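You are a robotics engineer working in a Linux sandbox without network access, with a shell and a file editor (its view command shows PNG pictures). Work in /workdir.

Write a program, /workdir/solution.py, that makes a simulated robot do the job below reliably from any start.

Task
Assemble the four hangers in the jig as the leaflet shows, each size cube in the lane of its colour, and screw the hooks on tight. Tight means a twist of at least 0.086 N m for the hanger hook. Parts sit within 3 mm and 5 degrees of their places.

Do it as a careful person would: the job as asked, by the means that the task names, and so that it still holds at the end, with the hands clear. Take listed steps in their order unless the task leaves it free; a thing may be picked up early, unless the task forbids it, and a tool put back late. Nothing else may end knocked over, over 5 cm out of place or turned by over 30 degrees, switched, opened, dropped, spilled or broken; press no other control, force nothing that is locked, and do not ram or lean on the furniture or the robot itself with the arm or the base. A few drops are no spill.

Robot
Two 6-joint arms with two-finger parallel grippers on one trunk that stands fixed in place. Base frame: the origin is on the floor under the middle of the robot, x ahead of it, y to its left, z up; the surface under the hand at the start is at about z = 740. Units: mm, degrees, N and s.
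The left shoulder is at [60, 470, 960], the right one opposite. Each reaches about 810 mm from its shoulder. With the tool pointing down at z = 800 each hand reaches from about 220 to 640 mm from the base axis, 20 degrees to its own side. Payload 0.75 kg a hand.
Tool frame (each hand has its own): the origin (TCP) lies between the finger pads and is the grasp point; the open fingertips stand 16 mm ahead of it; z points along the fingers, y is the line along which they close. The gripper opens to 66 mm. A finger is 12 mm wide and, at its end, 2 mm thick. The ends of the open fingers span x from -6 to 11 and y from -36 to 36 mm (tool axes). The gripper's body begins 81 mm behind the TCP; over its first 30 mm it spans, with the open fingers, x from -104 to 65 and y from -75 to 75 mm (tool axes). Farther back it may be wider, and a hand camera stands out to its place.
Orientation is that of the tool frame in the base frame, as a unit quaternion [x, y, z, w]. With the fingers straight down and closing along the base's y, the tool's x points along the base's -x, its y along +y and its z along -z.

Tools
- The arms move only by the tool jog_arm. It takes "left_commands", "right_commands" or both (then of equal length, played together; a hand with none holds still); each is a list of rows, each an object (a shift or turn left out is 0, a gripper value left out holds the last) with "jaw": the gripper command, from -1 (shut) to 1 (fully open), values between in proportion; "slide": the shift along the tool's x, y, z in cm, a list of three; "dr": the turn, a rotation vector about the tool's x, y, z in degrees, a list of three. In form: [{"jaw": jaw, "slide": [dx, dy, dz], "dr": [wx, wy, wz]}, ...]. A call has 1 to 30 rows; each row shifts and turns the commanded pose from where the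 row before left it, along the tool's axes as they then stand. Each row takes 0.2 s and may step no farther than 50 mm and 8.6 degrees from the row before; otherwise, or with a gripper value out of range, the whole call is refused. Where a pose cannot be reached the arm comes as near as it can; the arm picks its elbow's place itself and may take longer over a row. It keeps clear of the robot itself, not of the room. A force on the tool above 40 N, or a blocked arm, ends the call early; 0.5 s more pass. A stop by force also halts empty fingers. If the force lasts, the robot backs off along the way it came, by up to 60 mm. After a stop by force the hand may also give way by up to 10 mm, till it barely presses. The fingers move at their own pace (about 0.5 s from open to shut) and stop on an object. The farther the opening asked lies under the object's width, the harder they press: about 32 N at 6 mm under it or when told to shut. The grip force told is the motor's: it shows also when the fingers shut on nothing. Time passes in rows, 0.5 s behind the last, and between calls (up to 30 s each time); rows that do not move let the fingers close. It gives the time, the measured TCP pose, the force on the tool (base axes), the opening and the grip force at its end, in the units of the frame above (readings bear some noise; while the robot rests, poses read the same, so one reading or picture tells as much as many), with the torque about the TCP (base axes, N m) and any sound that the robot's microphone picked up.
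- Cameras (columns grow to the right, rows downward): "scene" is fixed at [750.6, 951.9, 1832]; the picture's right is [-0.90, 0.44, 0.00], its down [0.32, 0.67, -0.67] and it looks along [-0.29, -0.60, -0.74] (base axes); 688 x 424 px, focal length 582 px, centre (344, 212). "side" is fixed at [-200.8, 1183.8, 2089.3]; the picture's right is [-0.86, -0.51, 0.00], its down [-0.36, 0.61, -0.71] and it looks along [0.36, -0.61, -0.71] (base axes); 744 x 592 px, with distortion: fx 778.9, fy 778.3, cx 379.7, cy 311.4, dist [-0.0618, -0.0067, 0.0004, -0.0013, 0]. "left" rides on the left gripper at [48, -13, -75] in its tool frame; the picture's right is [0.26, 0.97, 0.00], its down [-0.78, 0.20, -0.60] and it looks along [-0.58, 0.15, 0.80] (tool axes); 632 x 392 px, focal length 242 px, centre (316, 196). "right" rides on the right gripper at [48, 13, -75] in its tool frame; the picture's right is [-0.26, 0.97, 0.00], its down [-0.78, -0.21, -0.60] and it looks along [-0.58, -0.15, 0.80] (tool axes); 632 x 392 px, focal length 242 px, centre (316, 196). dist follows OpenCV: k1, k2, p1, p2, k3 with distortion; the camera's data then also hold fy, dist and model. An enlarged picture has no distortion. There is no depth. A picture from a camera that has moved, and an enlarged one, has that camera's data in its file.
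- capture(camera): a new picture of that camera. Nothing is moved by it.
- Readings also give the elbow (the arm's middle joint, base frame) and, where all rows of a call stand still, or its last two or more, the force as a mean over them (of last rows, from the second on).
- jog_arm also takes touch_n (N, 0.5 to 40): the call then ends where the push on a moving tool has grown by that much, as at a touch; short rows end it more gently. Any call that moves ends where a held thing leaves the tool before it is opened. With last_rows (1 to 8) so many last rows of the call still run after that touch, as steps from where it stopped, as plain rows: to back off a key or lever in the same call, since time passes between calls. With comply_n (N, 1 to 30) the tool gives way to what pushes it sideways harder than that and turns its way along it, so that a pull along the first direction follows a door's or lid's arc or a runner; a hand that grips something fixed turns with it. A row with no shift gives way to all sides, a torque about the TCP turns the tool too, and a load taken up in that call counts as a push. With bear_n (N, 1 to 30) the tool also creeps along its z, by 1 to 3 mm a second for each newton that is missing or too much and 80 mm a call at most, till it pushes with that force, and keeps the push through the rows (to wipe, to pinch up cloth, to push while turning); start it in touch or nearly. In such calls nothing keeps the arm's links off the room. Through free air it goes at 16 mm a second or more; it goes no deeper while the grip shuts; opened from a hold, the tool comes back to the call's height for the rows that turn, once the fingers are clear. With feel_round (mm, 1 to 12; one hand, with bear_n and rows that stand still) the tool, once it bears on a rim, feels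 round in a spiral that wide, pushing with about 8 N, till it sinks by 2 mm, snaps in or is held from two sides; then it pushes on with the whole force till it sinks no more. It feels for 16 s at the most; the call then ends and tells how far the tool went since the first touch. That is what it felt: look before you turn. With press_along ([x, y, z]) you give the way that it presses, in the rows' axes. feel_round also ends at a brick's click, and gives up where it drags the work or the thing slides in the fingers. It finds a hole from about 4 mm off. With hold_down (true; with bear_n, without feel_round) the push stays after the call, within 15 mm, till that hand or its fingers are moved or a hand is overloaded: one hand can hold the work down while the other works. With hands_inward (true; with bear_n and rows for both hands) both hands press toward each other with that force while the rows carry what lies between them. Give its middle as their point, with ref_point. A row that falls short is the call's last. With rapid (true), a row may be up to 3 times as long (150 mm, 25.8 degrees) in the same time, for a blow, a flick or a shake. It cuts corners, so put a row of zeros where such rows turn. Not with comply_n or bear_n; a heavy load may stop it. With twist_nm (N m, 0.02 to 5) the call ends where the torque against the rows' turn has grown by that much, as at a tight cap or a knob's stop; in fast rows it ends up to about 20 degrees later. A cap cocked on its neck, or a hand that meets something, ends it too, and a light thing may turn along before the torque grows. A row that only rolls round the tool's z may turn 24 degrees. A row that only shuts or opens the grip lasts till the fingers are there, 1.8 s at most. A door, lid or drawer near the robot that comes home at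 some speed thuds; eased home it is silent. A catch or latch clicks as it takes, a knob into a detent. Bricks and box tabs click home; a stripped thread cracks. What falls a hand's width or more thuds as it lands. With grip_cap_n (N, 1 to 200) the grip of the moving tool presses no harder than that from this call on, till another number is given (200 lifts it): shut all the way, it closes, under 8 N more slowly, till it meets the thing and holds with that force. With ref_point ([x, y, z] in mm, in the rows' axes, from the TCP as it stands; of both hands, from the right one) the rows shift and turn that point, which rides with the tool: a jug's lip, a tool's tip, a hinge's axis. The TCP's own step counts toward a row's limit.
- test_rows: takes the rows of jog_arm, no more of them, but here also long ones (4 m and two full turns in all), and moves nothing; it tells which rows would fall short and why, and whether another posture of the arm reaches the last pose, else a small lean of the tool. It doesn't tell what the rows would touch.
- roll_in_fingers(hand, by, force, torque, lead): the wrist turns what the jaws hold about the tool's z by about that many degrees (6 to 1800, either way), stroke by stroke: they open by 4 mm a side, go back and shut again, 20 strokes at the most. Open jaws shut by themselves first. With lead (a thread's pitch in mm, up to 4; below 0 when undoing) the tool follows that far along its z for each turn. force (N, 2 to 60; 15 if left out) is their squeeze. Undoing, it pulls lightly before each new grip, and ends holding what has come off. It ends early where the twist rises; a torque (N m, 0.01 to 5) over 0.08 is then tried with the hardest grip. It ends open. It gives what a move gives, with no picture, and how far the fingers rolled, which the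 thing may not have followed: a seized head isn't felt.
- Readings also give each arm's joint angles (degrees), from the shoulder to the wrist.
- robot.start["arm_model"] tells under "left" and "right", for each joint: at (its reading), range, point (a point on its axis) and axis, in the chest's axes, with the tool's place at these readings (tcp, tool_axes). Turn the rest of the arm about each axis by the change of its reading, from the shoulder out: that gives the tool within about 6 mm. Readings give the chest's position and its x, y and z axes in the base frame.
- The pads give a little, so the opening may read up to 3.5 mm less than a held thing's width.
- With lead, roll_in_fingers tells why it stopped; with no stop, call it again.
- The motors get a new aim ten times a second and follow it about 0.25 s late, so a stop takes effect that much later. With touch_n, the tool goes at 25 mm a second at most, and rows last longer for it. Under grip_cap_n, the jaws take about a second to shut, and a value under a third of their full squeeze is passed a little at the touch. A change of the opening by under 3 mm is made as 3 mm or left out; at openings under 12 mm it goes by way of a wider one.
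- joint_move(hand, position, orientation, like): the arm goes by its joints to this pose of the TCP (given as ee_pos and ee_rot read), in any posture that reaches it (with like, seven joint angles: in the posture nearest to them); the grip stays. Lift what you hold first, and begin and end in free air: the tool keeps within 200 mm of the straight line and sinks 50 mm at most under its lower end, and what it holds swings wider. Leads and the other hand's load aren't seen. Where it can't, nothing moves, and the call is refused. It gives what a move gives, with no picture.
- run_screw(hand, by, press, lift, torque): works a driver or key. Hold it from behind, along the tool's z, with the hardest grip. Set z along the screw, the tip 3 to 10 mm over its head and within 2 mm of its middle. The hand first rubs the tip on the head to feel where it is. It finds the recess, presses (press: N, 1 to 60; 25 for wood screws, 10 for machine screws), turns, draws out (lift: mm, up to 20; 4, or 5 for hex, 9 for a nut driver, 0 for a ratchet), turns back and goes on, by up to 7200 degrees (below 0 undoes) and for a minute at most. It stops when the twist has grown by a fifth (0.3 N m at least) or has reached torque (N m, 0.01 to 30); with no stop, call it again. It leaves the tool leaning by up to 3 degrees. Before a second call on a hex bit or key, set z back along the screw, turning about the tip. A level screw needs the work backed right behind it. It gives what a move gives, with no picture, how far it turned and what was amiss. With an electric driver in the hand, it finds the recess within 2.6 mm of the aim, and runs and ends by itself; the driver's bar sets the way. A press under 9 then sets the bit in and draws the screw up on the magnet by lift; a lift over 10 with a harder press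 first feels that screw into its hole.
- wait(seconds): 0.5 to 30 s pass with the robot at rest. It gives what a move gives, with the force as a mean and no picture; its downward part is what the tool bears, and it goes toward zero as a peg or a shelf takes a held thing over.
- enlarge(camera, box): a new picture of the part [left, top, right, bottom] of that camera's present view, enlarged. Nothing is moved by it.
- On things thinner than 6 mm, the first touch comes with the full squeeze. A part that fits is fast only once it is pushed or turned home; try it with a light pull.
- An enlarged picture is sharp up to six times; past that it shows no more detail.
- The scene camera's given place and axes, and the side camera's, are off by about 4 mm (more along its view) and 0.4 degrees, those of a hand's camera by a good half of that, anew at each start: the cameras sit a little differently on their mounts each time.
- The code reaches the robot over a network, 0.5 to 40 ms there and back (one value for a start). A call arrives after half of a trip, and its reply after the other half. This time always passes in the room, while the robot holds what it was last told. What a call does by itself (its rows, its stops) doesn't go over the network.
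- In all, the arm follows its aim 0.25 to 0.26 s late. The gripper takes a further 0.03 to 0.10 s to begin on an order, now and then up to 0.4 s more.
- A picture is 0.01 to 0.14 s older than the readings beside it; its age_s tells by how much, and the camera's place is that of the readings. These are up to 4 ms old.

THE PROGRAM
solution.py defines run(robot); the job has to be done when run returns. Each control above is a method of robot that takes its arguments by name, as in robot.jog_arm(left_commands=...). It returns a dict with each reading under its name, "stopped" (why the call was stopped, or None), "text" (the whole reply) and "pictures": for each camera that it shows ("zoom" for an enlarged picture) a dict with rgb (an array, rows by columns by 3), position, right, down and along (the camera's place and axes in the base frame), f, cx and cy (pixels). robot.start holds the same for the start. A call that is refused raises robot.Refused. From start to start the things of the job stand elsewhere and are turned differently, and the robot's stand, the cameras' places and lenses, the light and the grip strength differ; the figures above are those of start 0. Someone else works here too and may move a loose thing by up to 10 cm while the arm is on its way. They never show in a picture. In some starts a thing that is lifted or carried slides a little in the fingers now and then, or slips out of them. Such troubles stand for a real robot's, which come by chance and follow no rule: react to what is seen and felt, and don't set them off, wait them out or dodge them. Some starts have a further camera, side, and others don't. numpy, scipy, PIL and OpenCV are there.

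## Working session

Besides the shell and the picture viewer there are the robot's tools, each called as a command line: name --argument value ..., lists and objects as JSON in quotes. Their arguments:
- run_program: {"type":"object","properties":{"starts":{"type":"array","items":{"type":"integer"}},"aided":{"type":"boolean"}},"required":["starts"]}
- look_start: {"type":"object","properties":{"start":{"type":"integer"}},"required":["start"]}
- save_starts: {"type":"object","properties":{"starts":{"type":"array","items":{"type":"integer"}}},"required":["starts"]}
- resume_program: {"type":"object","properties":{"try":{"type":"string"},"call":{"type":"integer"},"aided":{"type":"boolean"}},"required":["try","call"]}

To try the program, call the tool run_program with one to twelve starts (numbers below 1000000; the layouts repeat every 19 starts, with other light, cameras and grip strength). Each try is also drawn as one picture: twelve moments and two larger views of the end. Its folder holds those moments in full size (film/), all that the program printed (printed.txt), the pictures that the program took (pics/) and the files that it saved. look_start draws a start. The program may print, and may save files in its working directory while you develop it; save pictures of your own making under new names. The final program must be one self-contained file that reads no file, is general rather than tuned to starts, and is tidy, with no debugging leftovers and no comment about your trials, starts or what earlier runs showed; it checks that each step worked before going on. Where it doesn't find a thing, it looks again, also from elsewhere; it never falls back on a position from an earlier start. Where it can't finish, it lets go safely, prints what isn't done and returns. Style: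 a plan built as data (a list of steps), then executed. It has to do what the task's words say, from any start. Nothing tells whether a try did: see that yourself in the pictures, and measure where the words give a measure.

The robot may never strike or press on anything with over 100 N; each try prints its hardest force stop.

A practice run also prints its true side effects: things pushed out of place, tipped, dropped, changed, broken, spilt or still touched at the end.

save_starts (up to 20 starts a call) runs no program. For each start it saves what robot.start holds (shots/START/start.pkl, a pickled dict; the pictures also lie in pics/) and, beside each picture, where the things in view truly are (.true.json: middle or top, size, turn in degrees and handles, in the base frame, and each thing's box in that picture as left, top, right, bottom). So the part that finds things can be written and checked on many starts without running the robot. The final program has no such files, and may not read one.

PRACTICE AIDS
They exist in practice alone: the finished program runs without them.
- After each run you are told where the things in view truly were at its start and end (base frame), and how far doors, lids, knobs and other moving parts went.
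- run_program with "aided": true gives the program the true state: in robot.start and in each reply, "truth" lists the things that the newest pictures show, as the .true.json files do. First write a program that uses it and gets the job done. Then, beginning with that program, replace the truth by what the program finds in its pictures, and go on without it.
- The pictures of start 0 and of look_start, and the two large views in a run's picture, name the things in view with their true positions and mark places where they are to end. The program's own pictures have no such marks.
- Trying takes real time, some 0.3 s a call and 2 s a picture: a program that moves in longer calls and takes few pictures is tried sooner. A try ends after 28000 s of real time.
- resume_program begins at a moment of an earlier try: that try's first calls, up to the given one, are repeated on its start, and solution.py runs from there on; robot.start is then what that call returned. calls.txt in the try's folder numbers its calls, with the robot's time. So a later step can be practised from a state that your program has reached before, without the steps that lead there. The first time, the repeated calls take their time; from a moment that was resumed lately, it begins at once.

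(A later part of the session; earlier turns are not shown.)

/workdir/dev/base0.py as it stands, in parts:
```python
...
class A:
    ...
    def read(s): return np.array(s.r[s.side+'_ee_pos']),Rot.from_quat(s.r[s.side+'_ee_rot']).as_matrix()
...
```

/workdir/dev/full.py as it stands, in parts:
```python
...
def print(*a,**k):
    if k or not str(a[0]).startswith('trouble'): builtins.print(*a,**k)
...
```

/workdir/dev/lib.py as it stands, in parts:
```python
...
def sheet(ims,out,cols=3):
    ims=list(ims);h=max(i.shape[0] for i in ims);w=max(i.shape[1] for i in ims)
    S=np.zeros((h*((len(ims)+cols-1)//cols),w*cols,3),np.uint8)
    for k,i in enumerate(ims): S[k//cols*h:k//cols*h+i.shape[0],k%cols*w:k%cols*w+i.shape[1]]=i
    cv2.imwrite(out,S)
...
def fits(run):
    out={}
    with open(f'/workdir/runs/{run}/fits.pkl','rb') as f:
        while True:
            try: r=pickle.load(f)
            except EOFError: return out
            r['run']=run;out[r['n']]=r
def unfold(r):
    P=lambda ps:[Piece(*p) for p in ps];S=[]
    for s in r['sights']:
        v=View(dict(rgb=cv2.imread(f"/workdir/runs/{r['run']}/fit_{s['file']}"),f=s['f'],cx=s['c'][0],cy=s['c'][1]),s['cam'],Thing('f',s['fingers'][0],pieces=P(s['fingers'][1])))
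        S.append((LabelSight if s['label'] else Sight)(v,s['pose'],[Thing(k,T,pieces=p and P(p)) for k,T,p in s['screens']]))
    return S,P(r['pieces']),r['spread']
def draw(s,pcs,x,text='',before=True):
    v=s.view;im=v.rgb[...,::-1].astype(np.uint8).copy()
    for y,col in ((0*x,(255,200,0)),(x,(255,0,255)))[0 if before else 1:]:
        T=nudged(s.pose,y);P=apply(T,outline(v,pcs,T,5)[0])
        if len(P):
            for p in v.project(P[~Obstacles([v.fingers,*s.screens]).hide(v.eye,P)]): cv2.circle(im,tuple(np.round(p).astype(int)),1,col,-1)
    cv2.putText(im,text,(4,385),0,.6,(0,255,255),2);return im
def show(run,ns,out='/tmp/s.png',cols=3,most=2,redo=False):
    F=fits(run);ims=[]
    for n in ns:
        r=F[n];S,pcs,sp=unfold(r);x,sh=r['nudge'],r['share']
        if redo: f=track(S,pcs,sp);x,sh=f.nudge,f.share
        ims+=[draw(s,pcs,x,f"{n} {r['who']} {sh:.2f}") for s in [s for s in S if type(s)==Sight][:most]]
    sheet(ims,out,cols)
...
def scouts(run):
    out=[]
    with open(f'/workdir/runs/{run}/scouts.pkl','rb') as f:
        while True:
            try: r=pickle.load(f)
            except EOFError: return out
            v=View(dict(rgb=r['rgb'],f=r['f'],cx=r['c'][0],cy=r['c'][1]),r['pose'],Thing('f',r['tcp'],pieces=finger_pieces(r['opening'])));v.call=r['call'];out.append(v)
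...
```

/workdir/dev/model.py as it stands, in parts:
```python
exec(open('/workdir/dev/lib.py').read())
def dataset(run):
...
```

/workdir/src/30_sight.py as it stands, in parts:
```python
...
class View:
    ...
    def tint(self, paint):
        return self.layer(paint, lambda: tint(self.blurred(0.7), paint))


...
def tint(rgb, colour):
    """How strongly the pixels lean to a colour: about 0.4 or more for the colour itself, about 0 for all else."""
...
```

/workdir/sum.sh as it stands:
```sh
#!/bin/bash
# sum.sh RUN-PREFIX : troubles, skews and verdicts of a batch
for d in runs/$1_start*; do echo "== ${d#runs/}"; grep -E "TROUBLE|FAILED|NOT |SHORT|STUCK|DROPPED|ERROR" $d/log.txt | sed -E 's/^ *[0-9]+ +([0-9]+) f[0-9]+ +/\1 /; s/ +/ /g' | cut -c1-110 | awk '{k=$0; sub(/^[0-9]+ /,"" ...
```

run_program --starts '[400,401,402,403,404,405,406,407,408,409]' --aided true

```text
start 400: the program ran to its end; ended at 1566 s after 1004 calls; force stops 0; side effects: none; picture: runs/054_start400/film.png
truly, at the start (base frame, mm): hanger jig middle [415.0, -20.0, 771.0], turned -90.0 degrees; hanger bar middle [385.0, 283.0, 799.0], turned -90.0 degrees; hanger yoke middle [385.0, -323.0, 781.0], turned -90.0 degrees; red size cube middle [341.0, 361.0, 760.0], turned -84.0 degrees; hanger bar middle [440.0, 283.0, 799.0], turned -90.0 degrees; hanger yoke middle [440.0, -323.0, 781.0], turned -90.0 degrees; yellow size cube middle [326.0, 310.0, 760.0], turned -126.0 degrees; hanger bar middle [495.0, 283.0, 799.0], turned -90.0 degrees; hanger yoke middle [495.0, -323.0, 781.0], turned -90.0 degrees; green size cube middle [287.0, 229.0, 760.0], turned -132.0 degrees; hanger bar middle [550.0, 283.0, 799.0], turned -90.0 degrees; hanger yoke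 middle [550.0, -323.0, 781.0], turned -90.0 degrees; blue size cube middle [344.0, 462.0, 748.0], turned 84.0 degrees; hanger hook middle [305.0, -225.0, 789.0], turned 0.0 degrees; hanger hook middle [305.0, -293.0, 789.0], turned 0.0 degrees; hanger hook middle [305.0, -361.0, 789.0], turned 0.0 degrees
truly, at the end (base frame, mm): hanger jig middle [415.0, -20.0, 771.0], turned -90.0 degrees; hanger bar middle [385.0, 283.0, 799.0], turned -90.0 degrees; hanger yoke middle [450.0, -20.0, 807.0], turned -90.0 degrees; red size cube middle [341.0, 361.0, 760.0], turned -84.0 degrees; hanger bar middle [380.0, -19.0, 813.0], turned -90.0 degrees; hanger yoke middle [380.0, -19.0, 807.0], turned -90.0 degrees; yellow size cube middle [379.0, -19.0, 844.0], turned -90.0 degrees; hanger bar middle [450.0, -19.0, 813.0], turned -90.0 degrees; hanger yoke middle [495.0, -323.0, 781.0], turned -90.0 degrees; green size cube middle [450.0, -20.0, 844.0], turned -90.0 degrees; hanger bar middle [520.0, -19.0, 813.0], turned -90.0 degrees; hanger yoke middle [520.0, -20.0, 807.0], turned -90.0 degrees; blue size cube middle [520.0, -19.0, 844.0], turned 89.0 degrees; hanger hook middle [450.0, -20.0, 889.0], turned -141.0 degrees; hanger hook middle [380.0, -19.0, 889.0], turned -134.0 degrees; hanger hook middle [520.0, -19.0, 889.0], turned -150.0 degrees
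FAILED bar_red
END t 1566.0 failed {'red'} MB 329

start 401: the program ran to its end; ended at 1809 s after 1244 calls; force stops 0; side effects: none; picture: runs/054_start401/film.png
truly, at the start (base frame, mm): hanger jig middle [479.0, -53.0, 771.0], turned 180.0 degrees; hanger bar middle [435.0, 283.0, 799.0], turned -90.0 degrees; hanger yoke middle [435.0, -323.0, 781.0], turned -90.0 degrees; red size cube middle [343.0, 449.0, 748.0], turned -108.0 degrees; hanger bar middle [490.0, 283.0, 799.0], turned -90.0 degrees; hanger yoke middle [490.0, -323.0, 781.0], turned -90.0 degrees; yellow size cube middle [421.0, 435.0, 748.0], turned 123.0 degrees; hanger bar middle [545.0, 283.0, 799.0], turned -90.0 degrees; hanger yoke middle [545.0, -323.0, 781.0], turned -90.0 degrees; green size cube middle [310.0, 394.0, 760.0], turned -144.0 degrees; hanger bar middle [600.0, 283.0, 799.0], turned -90.0 degrees; hanger yoke middle [600.0, -323.0, 781.0], turned -90.0 degrees; blue size cube middle [375.0, 300.0, 760.0], turned -79.0 degrees; hanger hook middle [355.0, -225.0, 789.0], turned 0.0 degrees; hanger hook middle [355.0, -293.0, 789.0], turned 0.0 degrees; hanger hook middle [355.0, -361.0, 789.0], turned 0.0 degrees
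truly, at the end (base frame, mm): hanger jig middle [479.0, -53.0, 771.0], turned 180.0 degrees; hanger bar middle [479.0, -88.0, 813.0], turned 180.0 degrees; hanger yoke middle [479.0, -18.0, 807.0], turned 0.0 degrees; red size cube middle [479.0, 52.0, 844.0], turned -89.0 degrees; hanger bar middle [479.0, -18.0, 813.0], turned 180.0 degrees; hanger yoke middle [479.0, 52.0, 807.0], turned 0.0 degrees; yellow size cube middle [479.0, -19.0, 844.0], turned -89.0 degrees; hanger bar middle [545.0, 283.0, 799.0], turned -90.0 degrees; hanger yoke middle [545.0, -323.0, 781.0], turned -90.0 degrees; green size cube middle [479.0, -89.0, 844.0], turned -92.0 degrees; hanger bar middle [479.0, 52.0, 813.0], turned 180.0 degrees; hanger yoke middle [479.0, -88.0, 807.0], turned 180.0 degrees; blue size cube middle [375.0, 300.0, 760.0], turned -79.0 degrees; hanger hook middle [479.0, 52.0, 889.0], turned -6.0 degrees; hanger hook middle [355.0, -293.0, 789.0], turned 0.0 degrees; hanger hook middle [479.0, -88.0, 889.0], turned -136.0 degrees
FAILED bar_blue
END t 1808.5 failed {'blue'} MB 187

start 402: the program ran to its end; ended at 1913 s after 1152 calls; force stops 0; side effects: none; picture: runs/054_start402/film.png
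truly, at the start (base frame, mm): hanger jig middle [465.0, -20.0, 771.0], turned -90.0 degrees; hanger bar middle [435.0, 283.0, 799.0], turned -90.0 degrees; hanger yoke middle [435.0, -323.0, 781.0], turned -90.0 degrees; red size cube middle [299.0, 451.0, 748.0], turned -131.0 degrees; hanger bar middle [490.0, 283.0, 799.0], turned -90.0 degrees; hanger yoke middle [490.0, -323.0, 781.0], turned -90.0 degrees; yellow size cube middle [356.0, 475.0, 748.0], turned -117.0 degrees; hanger bar middle [545.0, 283.0, 799.0], turned -90.0 degrees; hanger yoke middle [545.0, -323.0, 781.0], turned -90.0 degrees; green size cube middle [287.0, 287.0, 748.0], turned 88.0 degrees; hanger bar middle [600.0, 283.0, 799.0], turned -90.0 degrees; hanger yoke middle [600.0, -323.0, 781.0], turned -90.0 degrees; blue size cube middle [281.0, 396.0, 748.0], turned 84.0 degrees; hanger hook middle [355.0, -225.0, 789.0], turned 0.0 degrees; hanger hook middle [355.0, -293.0, 789.0], turned 0.0 degrees; hanger hook middle [355.0, -361.0, 789.0], turned 0.0 degrees
truly, at the end (base frame, mm): hanger jig middle [465.0, -20.0, 771.0], turned -90.0 degrees; hanger bar middle [360.0, -20.0, 813.0], turned -90.0 degrees; hanger yoke middle [430.0, -20.0, 807.0], turned -90.0 degrees; red size cube middle [361.0, -20.0, 844.0], turned -89.0 degrees; hanger bar middle [430.0, -20.0, 813.0], turned -90.0 degrees; hanger yoke middle [360.0, -20.0, 807.0], turned -90.0 degrees; yellow size cube middle [357.0, 476.0, 748.0], turned -116.0 degrees; hanger bar middle [500.0, -20.0, 813.0], turned -90.0 degrees; hanger yoke middle [500.0, -20.0, 807.0], turned -90.0 degrees; green size cube middle [469.0, 222.0, 760.0], turned 1.0 degrees; hanger bar middle [570.0, -19.0, 813.0], turned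 -90.0 degrees; hanger yoke middle [570.0, -20.0, 807.0], turned -90.0 degrees; blue size cube middle [570.0, -19.0, 844.0], turned -90.0 degrees; hanger hook middle [570.0, -20.0, 889.0], turned -13.0 degrees; hanger hook middle [360.0, -20.0, 889.0], turned -126.0 degrees; hanger hook middle [355.0, -361.0, 789.0], turned 0.0 degrees
FAILED cube_green
FAILED cube_yellow
END t 1912.8 failed {'yellow', 'green'} MB 384

start 403: the program ran to its end; ended at 1777 s after 1258 calls; force stops 0; side effects: none; picture: runs/054_start403/film.png
truly, at the start (base frame, mm): hanger jig middle [465.0, -20.0, 771.0], turned -90.0 degrees; hanger bar middle [435.0, 283.0, 799.0], turned -90.0 degrees; hanger yoke middle [435.0, -323.0, 781.0], turned -90.0 degrees; red size cube middle [371.0, 465.0, 748.0], turned 127.0 degrees; hanger bar middle [490.0, 283.0, 799.0], turned -90.0 degrees; hanger yoke middle [490.0, -323.0, 781.0], turned -90.0 degrees; yellow size cube middle [379.0, 268.0, 760.0], turned 72.0 degrees; hanger bar middle [545.0, 283.0, 799.0], turned -90.0 degrees; hanger yoke middle [545.0, -323.0, 781.0], turned -90.0 degrees; green size cube middle [404.0, 174.0, 760.0], turned -29.0 degrees; hanger bar middle [600.0, 283.0, 799.0], turned -90.0 degrees; hanger yoke middle [600.0, -323.0, 781.0], turned -90.0 degrees; blue size cube middle [286.0, 239.0, 748.0], turned 41.0 degrees; hanger hook middle [355.0, -225.0, 789.0], turned 0.0 degrees; hanger hook middle [355.0, -293.0, 789.0], turned 0.0 degrees; hanger hook middle [355.0, -361.0, 789.0], turned 0.0 degrees
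truly, at the end (base frame, mm): hanger jig middle [465.0, -20.0, 771.0], turned -90.0 degrees; hanger bar middle [360.0, -19.0, 813.0], turned -90.0 degrees; hanger yoke middle [570.0, -20.0, 807.0], turned -90.0 degrees; red size cube middle [361.0, -18.0, 844.0], turned 179.0 degrees; hanger bar middle [430.0, -19.0, 813.0], turned -90.0 degrees; hanger yoke middle [360.0, -19.0, 807.0], turned -90.0 degrees; yellow size cube middle [430.0, -18.0, 844.0], turned 91.0 degrees; hanger bar middle [500.0, -19.0, 813.0], turned -90.0 degrees; hanger yoke middle [430.0, -19.0, 807.0], turned -90.0 degrees; green size cube middle [501.0, -18.0, 844.0], turned -91.0 degrees; hanger bar middle [570.0, -20.0, 813.0], turned -90.0 degrees; hanger yoke middle [500.0, -19.0, 807.0], turned -90.0 degrees; blue size cube middle [571.0, -19.0, 844.0], turned 90.0 degrees; hanger hook middle [571.0, -20.0, 889.0], turned -8.0 degrees; hanger hook middle [500.0, -19.0, 889.0], turned -140.0 degrees; hanger hook middle [360.0, -19.0, 889.0], turned -138.0 degrees
END t 1776.5 failed set() MB 191

start 404: the program ran to its end; ended at 1544 s after 1126 calls; force stops 0; side effects: none; picture: runs/054_start404/film.png
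truly, at the start (base frame, mm): hanger jig middle [379.0, -47.0, 771.0], turned 5.0 degrees; hanger bar middle [385.0, 233.0, 799.0], turned -90.0 degrees; hanger yoke middle [385.0, -373.0, 781.0], turned -90.0 degrees; red size cube middle [619.0, 189.0, 748.0], turned -161.0 degrees; hanger bar middle [440.0, 233.0, 799.0], turned -90.0 degrees; hanger yoke middle [440.0, -373.0, 781.0], turned -90.0 degrees; yellow size cube middle [256.0, 364.0, 760.0], turned -108.0 degrees; hanger bar middle [495.0, 233.0, 799.0], turned -90.0 degrees; hanger yoke middle [495.0, -373.0, 781.0], turned -90.0 degrees; green size cube middle [349.0, 184.0, 760.0], turned -86.0 degrees; hanger bar middle [550.0, 233.0, 799.0], turned -90.0 degrees; hanger yoke middle [550.0, -373.0, 781.0], turned -90.0 degrees; blue size cube middle [602.0, 282.0, 748.0], turned 113.0 degrees; hanger hook middle [305.0, -275.0, 789.0], turned 0.0 degrees; hanger hook middle [305.0, -343.0, 789.0], turned 0.0 degrees; hanger hook middle [305.0, -411.0, 789.0], turned 0.0 degrees
truly, at the end (base frame, mm): hanger jig middle [379.0, -47.0, 771.0], turned 5.0 degrees; hanger bar middle [387.0, -152.0, 813.0], turned -176.0 degrees; hanger yoke middle [387.0, -152.0, 807.0], turned -176.0 degrees; red size cube middle [387.0, -152.0, 844.0], turned -175.0 degrees; hanger bar middle [377.0, -12.0, 813.0], turned -175.0 degrees; hanger yoke middle [377.0, -12.0, 807.0], turned -176.0 degrees; yellow size cube middle [383.0, -81.0, 844.0], turned 4.0 degrees; hanger bar middle [370.0, 58.0, 813.0], turned -175.0 degrees; hanger yoke middle [382.0, -82.0, 807.0], turned -176.0 degrees; green size cube middle [377.0, -12.0, 844.0], turned 4.0 degrees; hanger bar middle [382.0, -82.0, 813.0], turned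 -175.0 degrees; hanger yoke middle [371.0, 57.0, 807.0], turned -176.0 degrees; blue size cube middle [370.0, 58.0, 844.0], turned 96.0 degrees; hanger hook middle [377.0, -12.0, 889.0], turned -137.0 degrees; hanger hook middle [382.0, -82.0, 889.0], turned -138.0 degrees; hanger hook middle [387.0, -152.0, 889.0], turned -133.0 degrees
END t 1544.2 failed set() MB 186

start 405: the program ran to its end; ended at 1875 s after 1292 calls; force stops 0; side effects: none; picture: runs/054_start405/film.png
truly, at the start (base frame, mm): hanger jig middle [515.0, 30.0, 771.0], turned -90.0 degrees; hanger bar middle [485.0, 333.0, 799.0], turned -90.0 degrees; hanger yoke middle [485.0, -273.0, 781.0], turned -90.0 degrees; red size cube middle [699.0, 358.0, 748.0], turned -51.0 degrees; hanger bar middle [540.0, 333.0, 799.0], turned -90.0 degrees; hanger yoke middle [540.0, -273.0, 781.0], turned -90.0 degrees; yellow size cube middle [361.0, 262.0, 760.0], turned 76.0 degrees; hanger bar middle [595.0, 333.0, 799.0], turned -90.0 degrees; hanger yoke middle [595.0, -273.0, 781.0], turned -90.0 degrees; green size cube middle [444.0, 405.0, 760.0], turned -109.0 degrees; hanger bar middle [650.0, 333.0, 799.0], turned -90.0 degrees; hanger yoke middle [650.0, -273.0, 781.0], turned -90.0 degrees; blue size cube middle [330.0, 400.0, 748.0], turned 116.0 degrees; hanger hook middle [405.0, -175.0, 789.0], turned 0.0 degrees; hanger hook middle [405.0, -243.0, 789.0], turned 0.0 degrees; hanger hook middle [405.0, -311.0, 789.0], turned 0.0 degrees
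truly, at the end (base frame, mm): hanger jig middle [492.0, 27.0, 771.0], turned -99.0 degrees; hanger bar middle [458.0, 33.0, 813.0], turned -99.0 degrees; hanger yoke middle [596.0, 10.0, 807.0], turned -99.0 degrees; red size cube middle [388.0, 44.0, 844.0], turned -101.0 degrees; hanger bar middle [389.0, 44.0, 813.0], turned -99.0 degrees; hanger yoke middle [527.0, 21.0, 807.0], turned -99.0 degrees; yellow size cube middle [458.0, 33.0, 844.0], turned 82.0 degrees; hanger bar middle [527.0, 22.0, 813.0], turned -99.0 degrees; hanger yoke middle [458.0, 33.0, 807.0], turned -99.0 degrees; green size cube middle [527.0, 22.0, 844.0], turned -10.0 degrees; hanger bar middle [596.0, 10.0, 813.0], turned -99.0 degrees; hanger yoke middle [389.0, 44.0, 807.0], turned -99.0 degrees; blue size cube middle [597.0, 10.0, 844.0], turned 169.0 degrees; hanger hook middle [596.0, 10.0, 889.0], turned 0.0 degrees; hanger hook middle [527.0, 22.0, 889.0], turned -17.0 degrees; hanger hook middle [458.0, 33.0, 889.0], turned -130.0 degrees
END t 1875.1 failed set() MB 196

start 406: the program ran to its end; ended at 1631 s after 1127 calls; force stops 0; side effects: none; picture: runs/054_start406/film.png
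truly, at the start (base frame, mm): hanger jig middle [415.0, -70.0, 771.0], turned -90.0 degrees; hanger bar middle [385.0, 233.0, 799.0], turned -90.0 degrees; hanger yoke middle [385.0, -373.0, 781.0], turned -90.0 degrees; red size cube middle [276.0, 255.0, 760.0], turned -94.0 degrees; hanger bar middle [440.0, 233.0, 799.0], turned -90.0 degrees; hanger yoke middle [440.0, -373.0, 781.0], turned -90.0 degrees; yellow size cube middle [370.0, 386.0, 748.0], turned 120.0 degrees; hanger bar middle [495.0, 233.0, 799.0], turned -90.0 degrees; hanger yoke middle [495.0, -373.0, 781.0], turned -90.0 degrees; green size cube middle [353.0, 234.0, 760.0], turned 39.0 degrees; hanger bar middle [550.0, 233.0, 799.0], turned -90.0 degrees; hanger yoke middle [550.0, -373.0, 781.0], turned -90.0 degrees; blue size cube middle [237.0, 162.0, 748.0], turned 9.0 degrees; hanger hook middle [305.0, -275.0, 789.0], turned 0.0 degrees; hanger hook middle [305.0, -343.0, 789.0], turned 0.0 degrees; hanger hook middle [305.0, -411.0, 789.0], turned 0.0 degrees
truly, at the end (base frame, mm): hanger jig middle [415.0, -70.0, 771.0], turned -90.0 degrees; hanger bar middle [310.0, -70.0, 813.0], turned -90.0 degrees; hanger yoke middle [380.0, -70.0, 807.0], turned -90.0 degrees; red size cube middle [310.0, -69.0, 844.0], turned 0.0 degrees; hanger bar middle [380.0, -70.0, 813.0], turned -90.0 degrees; hanger yoke middle [310.0, -70.0, 807.0], turned -90.0 degrees; yellow size cube middle [381.0, -69.0, 844.0], turned 91.0 degrees; hanger bar middle [450.0, -70.0, 813.0], turned -90.0 degrees; hanger yoke middle [450.0, -70.0, 807.0], turned -90.0 degrees; green size cube middle [450.0, -69.0, 844.0], turned -88.0 degrees; hanger bar middle [520.0, -70.0, 813.0], turned -90.0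 degrees; hanger yoke middle [520.0, -70.0, 807.0], turned -90.0 degrees; blue size cube middle [521.0, -70.0, 844.0], turned -88.0 degrees; hanger hook middle [450.0, -70.0, 889.0], turned -124.0 degrees; hanger hook middle [380.0, -70.0, 889.0], turned -120.0 degrees; hanger hook middle [310.0, -70.0, 889.0], turned -143.0 degrees
END t 1631.1 failed set() MB 323

start 407: the program ran to its end; ended at 1573 s after 1120 calls; force stops 0; side effects: none; picture: runs/054_start407/film.png
truly, at the start (base frame, mm): hanger jig middle [415.0, -20.0, 771.0], turned -90.0 degrees; hanger bar middle [385.0, 283.0, 799.0], turned -90.0 degrees; hanger yoke middle [385.0, -323.0, 781.0], turned -90.0 degrees; red size cube middle [308.0, 448.0, 748.0], turned 65.0 degrees; hanger bar middle [440.0, 283.0, 799.0], turned -90.0 degrees; hanger yoke middle [440.0, -323.0, 781.0], turned -90.0 degrees; yellow size cube middle [352.0, 453.0, 748.0], turned -138.0 degrees; hanger bar middle [495.0, 283.0, 799.0], turned -90.0 degrees; hanger yoke middle [495.0, -323.0, 781.0], turned -90.0 degrees; green size cube middle [347.0, 183.0, 760.0], turned -109.0 degrees; hanger bar middle [550.0, 283.0, 799.0], turned -90.0 degrees; hanger yoke middle [550.0, -323.0, 781.0], turned -90.0 degrees; blue size cube middle [268.0, 451.0, 748.0], turned 23.0 degrees; hanger hook middle [305.0, -225.0, 789.0], turned 0.0 degrees; hanger hook middle [305.0, -293.0, 789.0], turned 0.0 degrees; hanger hook middle [305.0, -361.0, 789.0], turned 0.0 degrees
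truly, at the end (base frame, mm): hanger jig middle [415.0, -21.0, 771.0], turned -90.0 degrees; hanger bar middle [380.0, -21.0, 813.0], turned -90.0 degrees; hanger yoke middle [450.0, -20.0, 807.0], turned -90.0 degrees; red size cube middle [310.0, -21.0, 844.0], turned 90.0 degrees; hanger bar middle [310.0, -20.0, 813.0], turned -90.0 degrees; hanger yoke middle [380.0, -20.0, 807.0], turned -90.0 degrees; yellow size cube middle [381.0, -20.0, 844.0], turned -90.0 degrees; hanger bar middle [450.0, -20.0, 813.0], turned -90.0 degrees; hanger yoke middle [310.0, -20.0, 807.0], turned -90.0 degrees; green size cube middle [451.0, -19.0, 844.0], turned 0.0 degrees; hanger bar middle [520.0, -20.0, 813.0], turned -90.0 degrees; hanger yoke middle [520.0, -20.0, 807.0], turned -90.0 degrees; blue size cube middle [521.0, -20.0, 844.0], turned 93.0 degrees; hanger hook middle [450.0, -20.0, 889.0], turned -140.0 degrees; hanger hook middle [380.0, -21.0, 889.0], turned -137.0 degrees; hanger hook middle [520.0, -21.0, 889.0], turned -159.0 degrees
END t 1573.0 failed set() MB 322

start 408: the program ran to its end; ended at 1455 s after 1072 calls; force stops 0; side effects: none; picture: runs/054_start408/film.png
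truly, at the start (base frame, mm): hanger jig middle [416.0, -103.0, 771.0], turned 97.0 degrees; hanger bar middle [385.0, 183.0, 799.0], turned -90.0 degrees; hanger yoke middle [385.0, -423.0, 781.0], turned -90.0 degrees; red size cube middle [283.0, 182.0, 760.0], turned 127.0 degrees; hanger bar middle [440.0, 183.0, 799.0], turned -90.0 degrees; hanger yoke middle [440.0, -423.0, 781.0], turned -90.0 degrees; yellow size cube middle [265.0, 245.0, 760.0], turned 110.0 degrees; hanger bar middle [495.0, 183.0, 799.0], turned -90.0 degrees; hanger yoke middle [495.0, -423.0, 781.0], turned -90.0 degrees; green size cube middle [310.0, 246.0, 760.0], turned 64.0 degrees; hanger bar middle [550.0, 183.0, 799.0], turned -90.0 degrees; hanger yoke middle [550.0, -423.0, 781.0], turned -90.0 degrees; blue size cube middle [342.0, 310.0, 760.0], turned 0.0 degrees; hanger hook middle [305.0, -325.0, 789.0], turned 0.0 degrees; hanger hook middle [305.0, -393.0, 789.0], turned 0.0 degrees; hanger hook middle [305.0, -461.0, 789.0], turned 0.0 degrees
truly, at the end (base frame, mm): hanger jig middle [416.0, -103.0, 771.0], turned 97.0 degrees; hanger bar middle [312.0, -115.0, 813.0], turned -84.0 degrees; hanger yoke middle [312.0, -115.0, 807.0], turned -84.0 degrees; red size cube middle [521.0, -91.0, 844.0], turned -176.0 degrees; hanger bar middle [381.0, -107.0, 813.0], turned -84.0 degrees; hanger yoke middle [382.0, -107.0, 807.0], turned -83.0 degrees; yellow size cube middle [451.0, -98.0, 844.0], turned -172.0 degrees; hanger bar middle [451.0, -99.0, 813.0], turned -84.0 degrees; hanger yoke middle [451.0, -99.0, 807.0], turned -84.0 degrees; green size cube middle [382.0, -106.0, 844.0], turned 97.0 degrees; hanger bar middle [521.0, -91.0, 813.0], turned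 -84.0 degrees; hanger yoke middle [521.0, -91.0, 807.0], turned -84.0 degrees; blue size cube middle [312.0, -114.0, 844.0], turned 96.0 degrees; hanger hook middle [451.0, -99.0, 889.0], turned -129.0 degrees; hanger hook middle [381.0, -107.0, 889.0], turned -142.0 degrees; hanger hook middle [312.0, -115.0, 889.0], turned -126.0 degrees
END t 1455.0 failed set() MB 200

start 409: the program ran to its end; ended at 1508 s after 1099 calls; force stops 0; side effects: none; picture: runs/054_start409/film.png
truly, at the start (base frame, mm): hanger jig middle [465.0, -20.0, 771.0], turned -90.0 degrees; hanger bar middle [435.0, 283.0, 799.0], turned -90.0 degrees; hanger yoke middle [435.0, -323.0, 781.0], turned -90.0 degrees; red size cube middle [686.0, 261.0, 748.0], turned 39.0 degrees; hanger bar middle [490.0, 283.0, 799.0], turned -90.0 degrees; hanger yoke middle [490.0, -323.0, 781.0], turned -90.0 degrees; yellow size cube middle [384.0, 248.0, 760.0], turned 169.0 degrees; hanger bar middle [545.0, 283.0, 799.0], turned -90.0 degrees; hanger yoke middle [545.0, -323.0, 781.0], turned -90.0 degrees; green size cube middle [347.0, 418.0, 760.0], turned 177.0 degrees; hanger bar middle [600.0, 283.0, 799.0], turned -90.0 degrees; hanger yoke middle [600.0, -323.0, 781.0], turned -90.0 degrees; blue size cube middle [658.0, 354.0, 748.0], turned 120.0 degrees; hanger hook middle [355.0, -225.0, 789.0], turned 0.0 degrees; hanger hook middle [355.0, -293.0, 789.0], turned 0.0 degrees; hanger hook middle [355.0, -361.0, 789.0], turned 0.0 degrees
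truly, at the end (base frame, mm): hanger jig middle [465.0, -20.0, 771.0], turned -90.0 degrees; hanger bar middle [360.0, -19.0, 813.0], turned -90.0 degrees; hanger yoke middle [430.0, -19.0, 807.0], turned -90.0 degrees; red size cube middle [360.0, -19.0, 844.0], turned 89.0 degrees; hanger bar middle [430.0, -19.0, 813.0], turned -90.0 degrees; hanger yoke middle [360.0, -19.0, 807.0], turned -90.0 degrees; yellow size cube middle [431.0, -18.0, 844.0], turned 89.0 degrees; hanger bar middle [500.0, -19.0, 813.0], turned -90.0 degrees; hanger yoke middle [500.0, -19.0, 807.0], turned -90.0 degrees; green size cube middle [501.0, -19.0, 844.0], turned 179.0 degrees; hanger bar middle [570.0, -19.0, 813.0], turned -90.0 degrees; hanger yoke middle [570.0, -19.0, 807.0], turned -90.0 degrees; blue size cube middle [570.0, -19.0, 844.0], turned 0.0 degrees; hanger hook middle [570.0, -19.0, 889.0], turned -15.0 degrees; hanger hook middle [360.0, -19.0, 889.0], turned -55.0 degrees; hanger hook middle [500.0, -19.0, 889.0], turned -144.0 degrees
END t 1508.5 failed set() MB 191
```

```bash
cd /workdir; sed -i 's/DROPPED|ERROR/DROPPED|ERROR|AGAIN|CROSSWISE/' sum.sh; ./sum.sh 054 900
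```

```text
== 054_start400
196 STUCK; 242 TROUBLE the left arm was stopped: stopped in row 8 (left hand): the held thing left the tool; the commande; 267 TROUBLE freeing the bar slipped out of the fingers; 294 TROUBLE no grip takes the bar to its place; 435 FAILED bar_red; 
b -0.8/-1 g -0.2/0 y 0.2/0 
== 054_start401
102 TROUBLE the left arm does not reach; 486 FAILED bar_blue; 671 SHORT [0.33 0.83 6.7 ]; 751 SHORT [ 1.1 -0.24 3.71]; 
r 0.9/1 y 1.9/1 g -2.5/-2 
== 054_start402
549 TROUBLE no grip takes the cube to its place; 737 FAILED cube_green; 769 TROUBLE the cube lies another way round; 848 FAILED cube_yellow; 873 TROUBLE the cube was not where it had been; 
b 0.7/0 r 1.2/1 
== 054_start403
209 SHORT [ 14.59 2.96 -11.74]; 221 TROUBLE the bar is not to be seen over the jig; 336 STUCK; 826 AGAIN; 1129 TROUBLE the hook lies another way round; 
b -0.3/0 g -1.1/-1 y 0.8/1 r 0.3/-1 
== 054_start404

b 1.7/1 g -0.3/-1 y -0.4/-1 r 0.3/0 
== 054_start405
172 STUCK; 506 SHORT [ 0.69 -0.56 3.4 ]; 800 TROUBLE the cube is not to be seen under its hook; 
b -0.5/-2 g -0.0/-1 y 1.4/1 r 4.9/4 r -4.7/-5 r -1.2/-2 
== 054_start406
121 TROUBLE the left arm was stopped: stopped in row 7 (left hand): the held thing left the tool; the commande; 146 TROUBLE freeing the bar slipped out of the fingers; 388 TROUBLE the right arm was stopped: stopped in row 16 (right hand): the held thing left the tool; the comma; 413 TROUBLE freeing the yoke slipped out of the fingers; 1004 TROUBLE the hook lies another way round; 
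b 2.2/2 g 0.4/2 y 1.0/1 r 0.9/0 
== 054_start407
209 SHORT [ 14.03 1.36 -11.81]; 221 TROUBLE the bar is not to be seen over the jig; 352 TROUBLE the yoke has slid in the fingers; 441 NOT THERE; 
b 2.5/2 g 0.9/0 y 0.3/0 r 0.2/0 
== 054_start408
260 STUCK; 442 SHORT [ 0.75 -0.37 4.4 ]; 448 SHORT [ 0.49 -0.77 4.87]; 933 AGAIN; 
r -2.0/-3 y 0.8/1 g -0.5/-1 b -0.3/-1 
== 054_start409
198 STUCK; 
b -0.1/0 g 0.1/-1 y -1.3/-1 r -0.3/-1 
```

```bash
cd /workdir; awk '$2>=60 && $2<=190' runs/054_start401/log.txt | grep -v -E "tour|jig seen" | cut -c1-170 | head -60; echo; awk '$2>=500 && $2<=880' runs/054_start402/log.txt | grep -v -E "tour|jig seen|still there" | cut -c1-170 | head -90
```

```text
  114   60 f63    spot hook [ 351.35 -294.38  752.  ] 0.72 48
  114   60 f65    spot hook [ 354.33 -362.62  751.95] 0.63 48
  114   60 f67    spot hook [ 353.76 -430.3   751.83] 0.62 77
  114   60 f69    spot hook [ 351.37 -226.66  752.04] 0.66 57
  114   60 f69 bench [522.81 280.77   0.  ] -0.49712610478599956 missing []
  114   60 f69 jig costs [0.88  inf 1.89  inf 2.12  inf 2.42  inf 2.61]
  114   60 f69 bar blue: left from [442.46 281.19 752.37] to [ 481.01 -160.33  766.2 ] place tilt 60 60 cost 3.82 
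  126   65 f70    measure bar [-1.19 -0.19 -0.11] [-0.31 -0.02 -0.35] 0.74 288 
  128   68 f71    measure bar [ 0.51  0.59 -0.58] [ 0.01  0.14 -0.09] 0.75 363 
  132   73 f75    hold bar [1.14 0.03 0.02] [ 0.06 -0.54  1.1 ] 0.71 0.71 343 3.5 
  142   77 f79    hold bar [ 0.99  0.44 -0.44] [ 0.47 -0.44  5.86] 0.76 0.76 333 3.5 
  154   87 f84    watch [-1.27  1.66  2.68] [-0.24 -0.11  0.65] 0.76 527
  172  102 f89    watch [ 0.33 -0.04 -2.81] [ 0.1  -0.15  0.6 ] 0.77 403
  172  102 f89    half 10.093618033100604 11.957158006333394
  172  102 f89 TROUBLE the left arm does not reach
  178  107 f93    hold bar [ 1.67  0.36 -0.44] [ 0.28 -0.89  6.38] 0.77 0.77 342 4.0 
  189  112 f97    hold bar [ 1.24  0.15 -0.47] [-0.23  0.05  5.5 ] 0.72 0.72 345 4.0 
  195  117 f97    down 9.7 [-0.91  1.04  9.68] [-1.2  1.9 -0.1]
  196  118 f97    down 0.7 [-0.45 -0.59  1.19] [-2.   1.5  1.9]
  197  119 f97    down -3 [ 1.13 -0.68  0.3 ] [0.3 0.4 3.9]
  214  128 f101    jig [480.73 -55.61 766.2 ] -90.09158901582092
  214  128 f101 bar blue: left from [441.77 281.59 753.04] to [ 480.57 -160.61  766.2 ] place tilt 60 60 cost 3.82 
  227  133 f102    measure bar [-0.25 -0.93 -1.08] [-0.16  0.02  0.11] 0.75 283 
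  229  136 f103    measure bar [ 0.34  0.4  -0.36] [ 0.04  0.15 -0.12] 0.75 366 
  235  144 f107    hold bar [ 0.78 -0.06 -0.  ] [ 0.08 -0.6   0.81] 0.73 0.73 341 3.5 
  244  148 f111    hold bar [ 0.51  0.25 -0.49] [ 0.42 -0.46  5.74] 0.75 0.75 332 3.5 
  257  158 f116    watch [-2.36  0.59 -2.99] [-0.1   0.22  0.54] 0.76 528
  277  173 f121    watch [ 0.89 -0.57  2.82] [ 0.17 -0.59  0.35] 0.75 524
  277  173 f121    half 16.80822400692826 18.548864352392467
  277  173 f121 TROUBLE the left arm does not reach
  283  178 f125    hold bar [ 0.37 -0.22 -0.53] [-0.13 -0.07  5.78] 0.74 0.75 341 4.0 
  295  183 f129    hold bar [-0.1  -0.43 -0.56] [-0.47  0.51  5.3 ] 0.71 0.72 341 4.0 
  300  187 f129    down 8.1 [-0.33 -1.48  8.81] [-0.3  0.4  0.2]
  301  188 f129    down -0.2 [1.41 0.29 3.24] [-1.1  1.5  5.5]
  302  189 f129    down -3 [3.35 0.39 3.19] [-1.5  3.3  8.3]

  730  501 f260    examine cube [490.13  17.42 769.  ] [0.13 0.04 0.99] 0.38 71
  730  501 f260      faces [np.float64(0.28), np.float64(0.31), np.float64(0.38)] [0.13 0.04 0.99]
  764  517 f260      guess 1.48 [ 734.51 -106.12  816.08] [-0.46  0.21 -0.86]
  764  517 f261    stray cube [ 733.9  -104.58  815.67] 0.48 46
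  764  517 f261      guess 1.34 [ 727.32 -107.75  819.74] [-0.49  0.02 -0.87]
  764  517 f262    stray cube [ 729.32 -105.94  818.26] 0.45 49
  764  517 f262      guess 1.14 [493.84  16.52 768.57] [-0.52  0.59 -0.61]
  764  517 f263    stray cube [492.57  17.36 768.38] 0.46 23
  764  517 f263      guess 1.14 [ 736.92 -103.73  813.69] [0.43 0.07 0.9 ]
  764  517 f264    stray cube [ 736.43 -105.23  813.53] 0.42 43
  764  517 f264      guess 1.08 [492.96  17.21 770.51] [ 0.18  0.69 -0.7 ]
  764  517 f265    stray cube [490.51  15.19 767.34] 0.48 29
  790  527 f270    examine cube [489.51  13.99 759.5 ] [-0.01 -0.04  1.  ] 0.71 84
  790  527 f270      faces [np.float64(0.16), np.float64(0.16), np.float64(0.41)] [-0.01 -0.04  1.  ]
  812  540 f276      guess 1.69 [490.46  21.28 771.09] [0.12 0.34 0.93]
  812  540 f277    stray cube [487.23  19.52 771.84] 0.32 50
  812  540 f277      guess 1.67 [490.59  16.72 766.81] [ 0.96 -0.13 -0.25]
  812  540 f278    stray cube [489.68  16.18 766.24] 0.48 28
  812  540 f278      guess 1.63 [490.32  24.1  770.75] [-0.96 -0.29  0.01]
  812  540 f279    stray cube [490.92  22.07 771.63] 0.2 70
  812  540 f279      guess 1.61 [489.39  27.95 773.43] [-0.61  0.72 -0.33]
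  812  540 f280    stray cube [490.36  25.96 772.66] 0.29 66
  812  540 f280      guess 1.6 [487.81  27.71 764.31] [-0.95 -0.31 -0.08]
  812  540 f281    stray cube [487.16  28.84 762.71] 0.33 37
  835  549 f286    examine cube [489.42  13.71 759.9 ] [-0.  0.  1.] 0.58 86
  835  549 f286      faces [np.float64(0.27), np.float64(0.2), np.float64(0.41)] [-0.  0.  1.]
  835  549 f286 TROUBLE no grip takes the cube to its place
  851  556 f290    jig [466.5  -24.16 766.2 ] -0.9484377388475395
  884  570 f296      guess 1.39 [489.43  24.93 772.95] [-0.64 -0.47  0.61]
  884  570 f297    stray cube [488.76  22.11 773.61] 0.22 52
  884  570 f297      guess 1.37 [490.57  20.75 770.76] [ 0.23  0.92 -0.33]
  884  570 f298    stray cube [488.51  16.58 770.04] 0.39 43
  884  570 f298      guess 1.36 [485.05  19.65 765.34] [ 0.72 -0.44 -0.54]
  884  570 f299    stray cube [486.39  17.6  765.74] 0.48 26
  884  570 f299      guess 1.36 [489.78  18.3  766.54] [ 0.94 -0.06 -0.34]
  884  570 f300    stray cube [489.69  16.74 766.44] 0.55 27
  884  570 f300      guess 1.33 [489.19  30.56 772.26] [0.4  0.58 0.72]
  884  570 f301    stray cube [490.79  32.04 771.43] 0.3 54
  901  577 f306    examine cube [488.87  13.91 759.14] [ 0.03 -0.12  0.99] 0.84 66
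  901  577 f306      faces [np.float64(0.27), np.float64(0.4), np.float64(0.16)] [ 0.03 -0.12  0.99]
  901  577 f306 TROUBLE no grip takes the cube to its place
  915  584 f310    jig [466.21 -23.99 766.2 ] -0.9188785063066438
  948  598 f316      guess 1.47 [489.74  21.99 771.24] [ 0.98 -0.19 -0.07]
  948  598 f317    stray cube [487.64  19.06 771.35] 0.37 41
  948  598 f317      guess 1.46 [489.33  19.15 766.25] [-0.94  0.08  0.33]
  948  598 f318    stray cube [489.86  16.74 766.6 ] 0.55 24
  948  598 f318      guess 1.45 [486.48  20.79 765.59] [0.98 0.21 0.03]
  948  598 f319    stray cube [487.93  18.12 767.29] 0.49 29
  948  598 f319      guess 1.45 [488.63  24.44 773.3 ] [ 0.54  0.59 -0.6 ]
  948  598 f320    stray cube [486.87  21.16 772.05] 0.36 66
  948  598 f320      guess 1.43 [490.07  29.61 771.27] [0.09 0.33 0.94]
  948  598 f321    stray cube [489.83  30.86 772.52] 0.35 50
  962  605 f326    examine cube [489.08  13.74 759.72] [ 0.01 -0.03  1.  ] 0.86 59
  962  605 f326      faces [np.float64(0.21), np.float64(0.41), np.float64(0.19)] [ 0.01 -0.03  1.  ]
  962  605 f326 TROUBLE no grip takes the cube to its place
  979  613 f330    jig [466.45 -24.18 766.2 ] -0.9849476953500276
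 1011  627 f336      guess 1.41 [488.59  23.48 773.12] [-0.65  0.64 -0.41]
 1011  627 f337    stray cube [488.98  21.36 773.49] 0.26 52
 1011  627 f337      guess 1.39 [486.3   18.57 765.12] [-0.46 -0.74  0.49]
 1011  627 f338    stray cube [486.52  15.2  762.85] 0.54 25
 1011  627 f338      guess 1.36 [484.86  16.14 764.85] [ 0.64 -0.46 -0.62]
 1011  627 f339    stray cube [486.69  16.02 764.32] 0.42 28
 1011  627 f339      guess 1.36 [486.25  16.71 764.02] [ 0.96  0.02 -0.29]
 1011  627 f340    stray cube [487.13  15.95 762.46] 0.73 23
 1011  627 f340      guess 1.32 [486.37  18.02 769.15] [ 0.25 -0.66  0.71]
 1011  627 f341    stray cube [488.28  16.62 766.39] 0.51 40
 1029  635 f346    examine cube [487.7   13.87 759.33] [-0.03 -0.03  1.  ] 0.63 130
 1029  635 f346      faces [np.float64(0.33), np.float64(0.3), np.float64(0.21)] [ 0.03  0.03 -1.  ]
 1029  635 f346 TROUBLE no grip takes the cube to its place
 1044  642 f350    jig [466.48 -24.27 766.2 ] -0.8745534220707634
 1080  656 f356      guess 1.57 [489.    19.74 771.  ] [-0.85  0.51  0.1 ]
 1080  656 f357    stray cube [490.65  16.65 770.85] 0.32 43
 1080  656 f357      guess 1.55 [486.65  22.74 770.58] [-0.48  0.87 -0.14]
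 1080  656 f358    stray cube [486.    21.15 768.92] 0.32 41
 1080  656 f358      guess 1.51 [488.92  29.56 766.79] [ 0.96 -0.05 -0.27]
 1080  656 f359    stray cube [489.24  32.06 768.01] 0.35 41
 1080  656 f359      guess 1.48 [488.53  22.72 768.51] [ 0.95 -0.23 -0.21]
 1080  656 f360    stray cube [489.57  18.65 767.02] 0.46 36
 1080  656 f360      guess 1.47 [486.83  19.66 764.42] [ 0.25 -0.45  0.86]
 1080  656 f361    stray cube [488.72  16.94 764.27] 0.67 17
 1100  664 f366    examine cube [488.99  14.16 759.54] [ 0.01 -0.08  1.  ] 0.87 67
 1100  664 f366      faces [np.float64(0.22), np.float64(0.27), np.float64(0.41)] [ 0.01 -0.08  1.  ]
 1100  664 f366 TROUBLE no grip takes the cube to its place
 1116  671 f370    jig [466.46 -24.23 766.2 ] -0.9446388571994003
 1149  685 f376      guess 1.54 [487.24  23.39 771.64] [-0.13 -0.82 -0.56]
 1149  685 f377    stray cube [482.92  19.6  770.25] 0.34 54
 1149  685 f377      guess 1.44 [489.99  26.5  771.1 ] [ 0.94 -0.04 -0.34]
 1149  685 f378    stray cube [490.82  29.75 771.38] 0.48 44
 1149  685 f378      guess 1.43 [486.58  22.02 765.3 ] [ 0.97 -0.22  0.07]
 1149  685 f379    stray cube [487.11  23.25 762.75] 0.48 32
```

```bash
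cd /workdir; awk '$2>=20 && $2<=500' runs/054_start402/log.txt | grep -E "cube|missing|NOT" | grep -v -E "guess|stray" | cut -c1-170 | head -40; echo ...; awk '$2>=737 && $2<=880' runs/054_start402/log.txt | grep -v -E "tour|jig seen|still there|guess|stray" | cut -c1-170 | head -30
```

```text
  112   49 f42    spot cube red [307.81 450.16 748.  ] 287.1594567904249 [-0. -0.  1.]
  112   50 f45    spot cube yellow [292.84 284.87 748.  ] 330.6814013142139 [-0.05 -1.    0.  ]
  112   51 f48    spot cube blue [288.23 394.79 748.  ] 252.22844191314653 [-0.99  0.12  0.  ]
  145   72 f60 bench [523.13 277.73   0.  ] -0.5056408054124396 missing [('cube', 'green')]
  559  408 f208 cube blue: left from [288.38 394.21 748.  ] to [472.6  218.17 760.  ] ground tilt 15 15 cost 6.23 
  579  412 f209    measure cube [-0.21 -0.13 -0.85] [0.2  0.06 0.01] 0.85 139 
  581  414 f210    measure cube [ 0.25 -0.08 -1.16] [ 0.07 -0.11  0.15] 0.81 140 
  587  421 f214    hold cube [ 0.3   0.69 -0.05] [-0.05 -0.91  0.27] 0.68 0.7 144 15.3 
  592  423 f218    hold cube [1.02 0.49 0.27] [-0.09  0.84 -0.2 ] 0.81 0.8 145 15.3 
  603  434 f219    measure cube [-0.07  0.24 -1.32] [-0.01 -0.39  0.  ] 0.88 139 
  603  434 f219 cube blue: left from [472.54 218.41 760.  ] to [571.4 -25.8 844.2] place tilt 35 55 cost 4.84 
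  628  438 f220    measure cube [-0.35 -0.11 -1.15] [-0.08 -0.   -0.15] 0.82 142 
  630  440 f221    measure cube [-0.43 -0.01 -0.04] [-0.01 -0.03 -0.13] 0.79 142 
  636  447 f225    hold cube [ 0.25  0.54 -0.97] [-0.11  3.45  0.34] 0.72 0.78 140 15.3 SLID
  644  450 f229    hold cube [-0.11  0.43 -0.61] [-0.14 -0.02  0.21] 0.61 0.64 142 15.3 
  649  456 f234    hold cube [-0.03  0.43 -0.63] [-0.03  0.07  0.24] 0.63 0.65 142 15.3 
  658  464 f235    stays cube [ 0.56  0.2  -0.7 ] [ 0.47 -0.99  1.01] 0.81 149
  708  487 f250    examine cube [491.04  13.8  769.8 ] [0.32 0.01 0.95] 0.47 129
  718  494 f255    examine cube [492.79  14.16 759.35] [-0.02 -0.19  0.98] 0.87 35
...
 1258  737 f416 FAILED cube_green
 1258  737 f416 cube yellow: left from [292.84 285.44 748.  ] to [472.6  218.17 760.  ] ground tilt 10 10 cost 3.43 
 1276  740 f417    measure cube [-0.07 -0.58  0.06] [-0.11 -0.05 -0.22] 0.62 143 
 1278  742 f418    measure cube [ 0.28  0.16 -0.57] [0.04 0.01 0.03] 0.59 145 
 1284  749 f422    hold cube [ 0.51 -0.46 -0.47] [ 0.03  0.62 -0.41] 0.48 0.49 147 15.3 
 1289  751 f426    hold cube [ 0.01 -0.58 -0.21] [ 0.15 -0.21 -0.06] 0.39 0.41 148 15.3 
 1294  756 f426    down 8.6 [ 0.81 -0.47  8.46] [-0.5 -0.7  1.2]
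 1295  757 f426    down -0.5 [ 1.41 -0.94 -0.46] [0.4 0.5 1.4]
 1296  758 f426    down -4.5 [ 1.63 -0.91 -1.37] [-1.6  0.1 12.5]
 1300  762 f427    measure cube [ 1.52 -0.82 -0.93] [-0.13 -0.38  0.17] 0.44 142 
 1300  762 f427 cube yellow: left from [474.13 217.35 760.  ] to [431.35 -23.51 844.2 ] place tilt 45 45 cost 2.17 
 1308  766 f428    measure cube [ 0.33 -0.19 -0.64] [0.03 0.   0.18] 0.45 162 
 1310  768 f429    measure cube [-0.05 -0.04 -0.04] [ 0.05  0.   -0.2 ] 0.43 152 
 1312  769 f429 TROUBLE the cube lies another way round
 1326  776 f433    jig [466.54 -24.17 766.2 ] -0.9466379448594577
 1326  776 f433 cube yellow: left from [474.41 217.12 760.  ] to [431.54 -23.59 844.2 ] place tilt 20 20 cost 1.58 
 1336  780 f434    measure cube [-0.74  0.09 -0.4 ] [-0.02  0.    0.06] 0.44 137 
 1338  781 f434 TROUBLE the cube lies another way round
 1351  788 f438    jig [466.56 -24.17 766.2 ] -0.9271403670281548
 1351  788 f438 cube yellow: left from [473.67 217.21 760.  ] to [431.56 -23.6  844.2 ] place tilt 45 45 cost 2.17 
 1362  792 f439    measure cube [ 1.   -0.13 -0.56] [0.03 0.   0.04] 0.45 161 
 1364  794 f440    measure cube [-0.39 -0.29 -0.15] [ 0.03 -0.   -0.02] 0.44 153 
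 1366  795 f440 TROUBLE the cube lies another way round
 1380  802 f444    jig [466.52 -24.41 766.2 ] -0.9459215843377049
 1380  802 f444 cube yellow: left from [474.28 216.78 760.  ] to [431.52 -23.83 844.2 ] place tilt 20 20 cost 1.58 
 1390  806 f445    measure cube [-0.54  0.53 -0.56] [ 0.    0.   -0.02] 0.43 137 
 1392  807 f445 TROUBLE the cube lies another way round
 1404  814 f449    jig [466.51 -24.27 766.2 ] -0.92680653133646
 1404  814 f449 cube yellow: left from [473.74 217.31 760.  ] to [431.51 -23.7  844.2 ] place tilt 45 45 cost 2.17 
 1415  818 f450    measure cube [ 0.99 -0.08 -0.75] [ 0.03  0.01 -0.01] 0.44 161 
```

```bash
cd /workdir; sed -n '/^def scan/,$p' src/35_find.py | sed -n '/^def face_score/,$p;' ; sed -n '/^def scan/,/^def face_score/p' src/35_find.py | tail -n +22; cat > /tmp/a.py <<'E'
exec(open('/workdir/dev/lib.py').read())
run='054_start402';F=fits(run);ims=[]
for n in (45,255,427):
    r=F[n];S,pcs,sp=unfold(r);ims+=[draw(S[0],pcs,r['nudge'],f"{n} {r['share']:.2f}")]
V=[v for v in scouts(run) if 46<=v.call<=56];print([v.call for v in V]);v=V[0]
ims+=[v.rgb[...,::-1].astype(np.uint8)]+[np.repeat(np.clip(v.tint(c)*600,0,255)[...,None],3,2).astype(np.uint8) for c in('yellow','green')]
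sheet(ims,'/tmp/s.png',3)
E
python3 /tmp/a.py
```

```text
def face_score(view, T, colour):
    """How well the picture shows the holes of a cube at this pose, and its labels upright."""
    faces = ([(A, face_pattern(SIZES[colour], -1 if colour == 'yellow' else 1), np.min) for A in spins(4)]
             + [(pose(rot_y(side * 90 * RAD)), face_pattern('', -1), np.max) for side in (-1, 1)])
    marks = np.stack(np.meshgrid([8], np.linspace(-8, 8, 65), np.linspace(8, -8, 65)), -1)[:, 0].transpose(1, 0, 2)
    score = 0.0
    for A, pattern, channel in faces:
        points = apply(T @ A, marks)
        facing, pixels = unit(view.eye - points[32, 32]) @ (T @ A)[:3, 0], view.project(points)
        if (facing > 0.25 and view.shows(pixels, 1).all()
                and not Obstacles([view.fingers]).hide(view.eye, points[8::24, 8::24].reshape(-1, 3)).any()):
            rgb = sample(view.rgb, pixels)
            score += facing * cv2.matchTemplate(rgb.max(2) if colour == 'yellow' else channel(rgb, axis=2), pattern, cv2.TM_CCOEFF_NORMED).max()
    return score


def way_up(views, T, colour):
    """Of the poses that give a cube the same outline as T, the one that its faces show; in doubt T itself."""
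    ways = [np.eye(4), pose(rot_x(math.pi))] + [A @ pose(rot_x(90 * RAD)) for A in spins(4)]
    return T @ max(ways, key=lambda A: sum(face_score(view, T @ A, colour) for view in views) + 0.06 * (A is ways[0]))


def measure_cube(view, colour, place, screens):
    """The pose of the cube that stands near the place, in plain view; or None."""
    if Obstacles([view.fingers]).hide(view.eye, place + ring(14, 0, 8)).any():
        return None
    starts = [flat_pose(place, yaw) for yaw in degrees(0, 60, 30)]
    fits = [(T, track([Sight(view, T, screens)], cube_pieces(colour)[:1], (4, 4, 1.5, 0.3, 0.3, 12), 24)) for T in starts]
    T, fit = max(fits, key=lambda pair: pair[1].agreeing)
    return way_up([view], nudged(T, fit.nudge), colour) if fit.agreeing > 12 and fit.share > 0.45 else None
    best, turn = np.max(scores, axis=0), np.argmax(scores, axis=0)
    while best.max(initial=0) > (0.36 if kind == 'hook' else 0.5):
        index = best.argmax()
        yield flat_pose(places[index], yaws[turn[index]])
        best[np.linalg.norm(places - places[index], axis=1) < 12] = 0


@lru_cache(None)
def face_pattern(text, ink):
    """The middle of a cube's face, at four pixels a millimetre: its label, or its hole if there is no text."""
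    pattern = np.zeros((54, 54), np.float32)
    for glyph, (left, right) in zip(text, ((2, 24), (26, 52))):
        drawn = cv2.putText(np.zeros((80, 80), np.uint8), glyph, (10, 65), cv2.FONT_HERSHEY_SIMPLEX, 2, 255, 8)
        x, y, width, height = cv2.boundingRect(drawn)
        pattern[13:42, left:right] = cv2.resize(drawn[y:y + height, x:x + width], (right - left, 29), interpolation=cv2.INTER_AREA)
    return cv2.GaussianBlur(ink * (pattern if text else cv2.circle(pattern, (27, 27), 13, 255, -1)), (0, 0), 1.2)


def face_score(view, T, colour):
[48, 53, 55]
```

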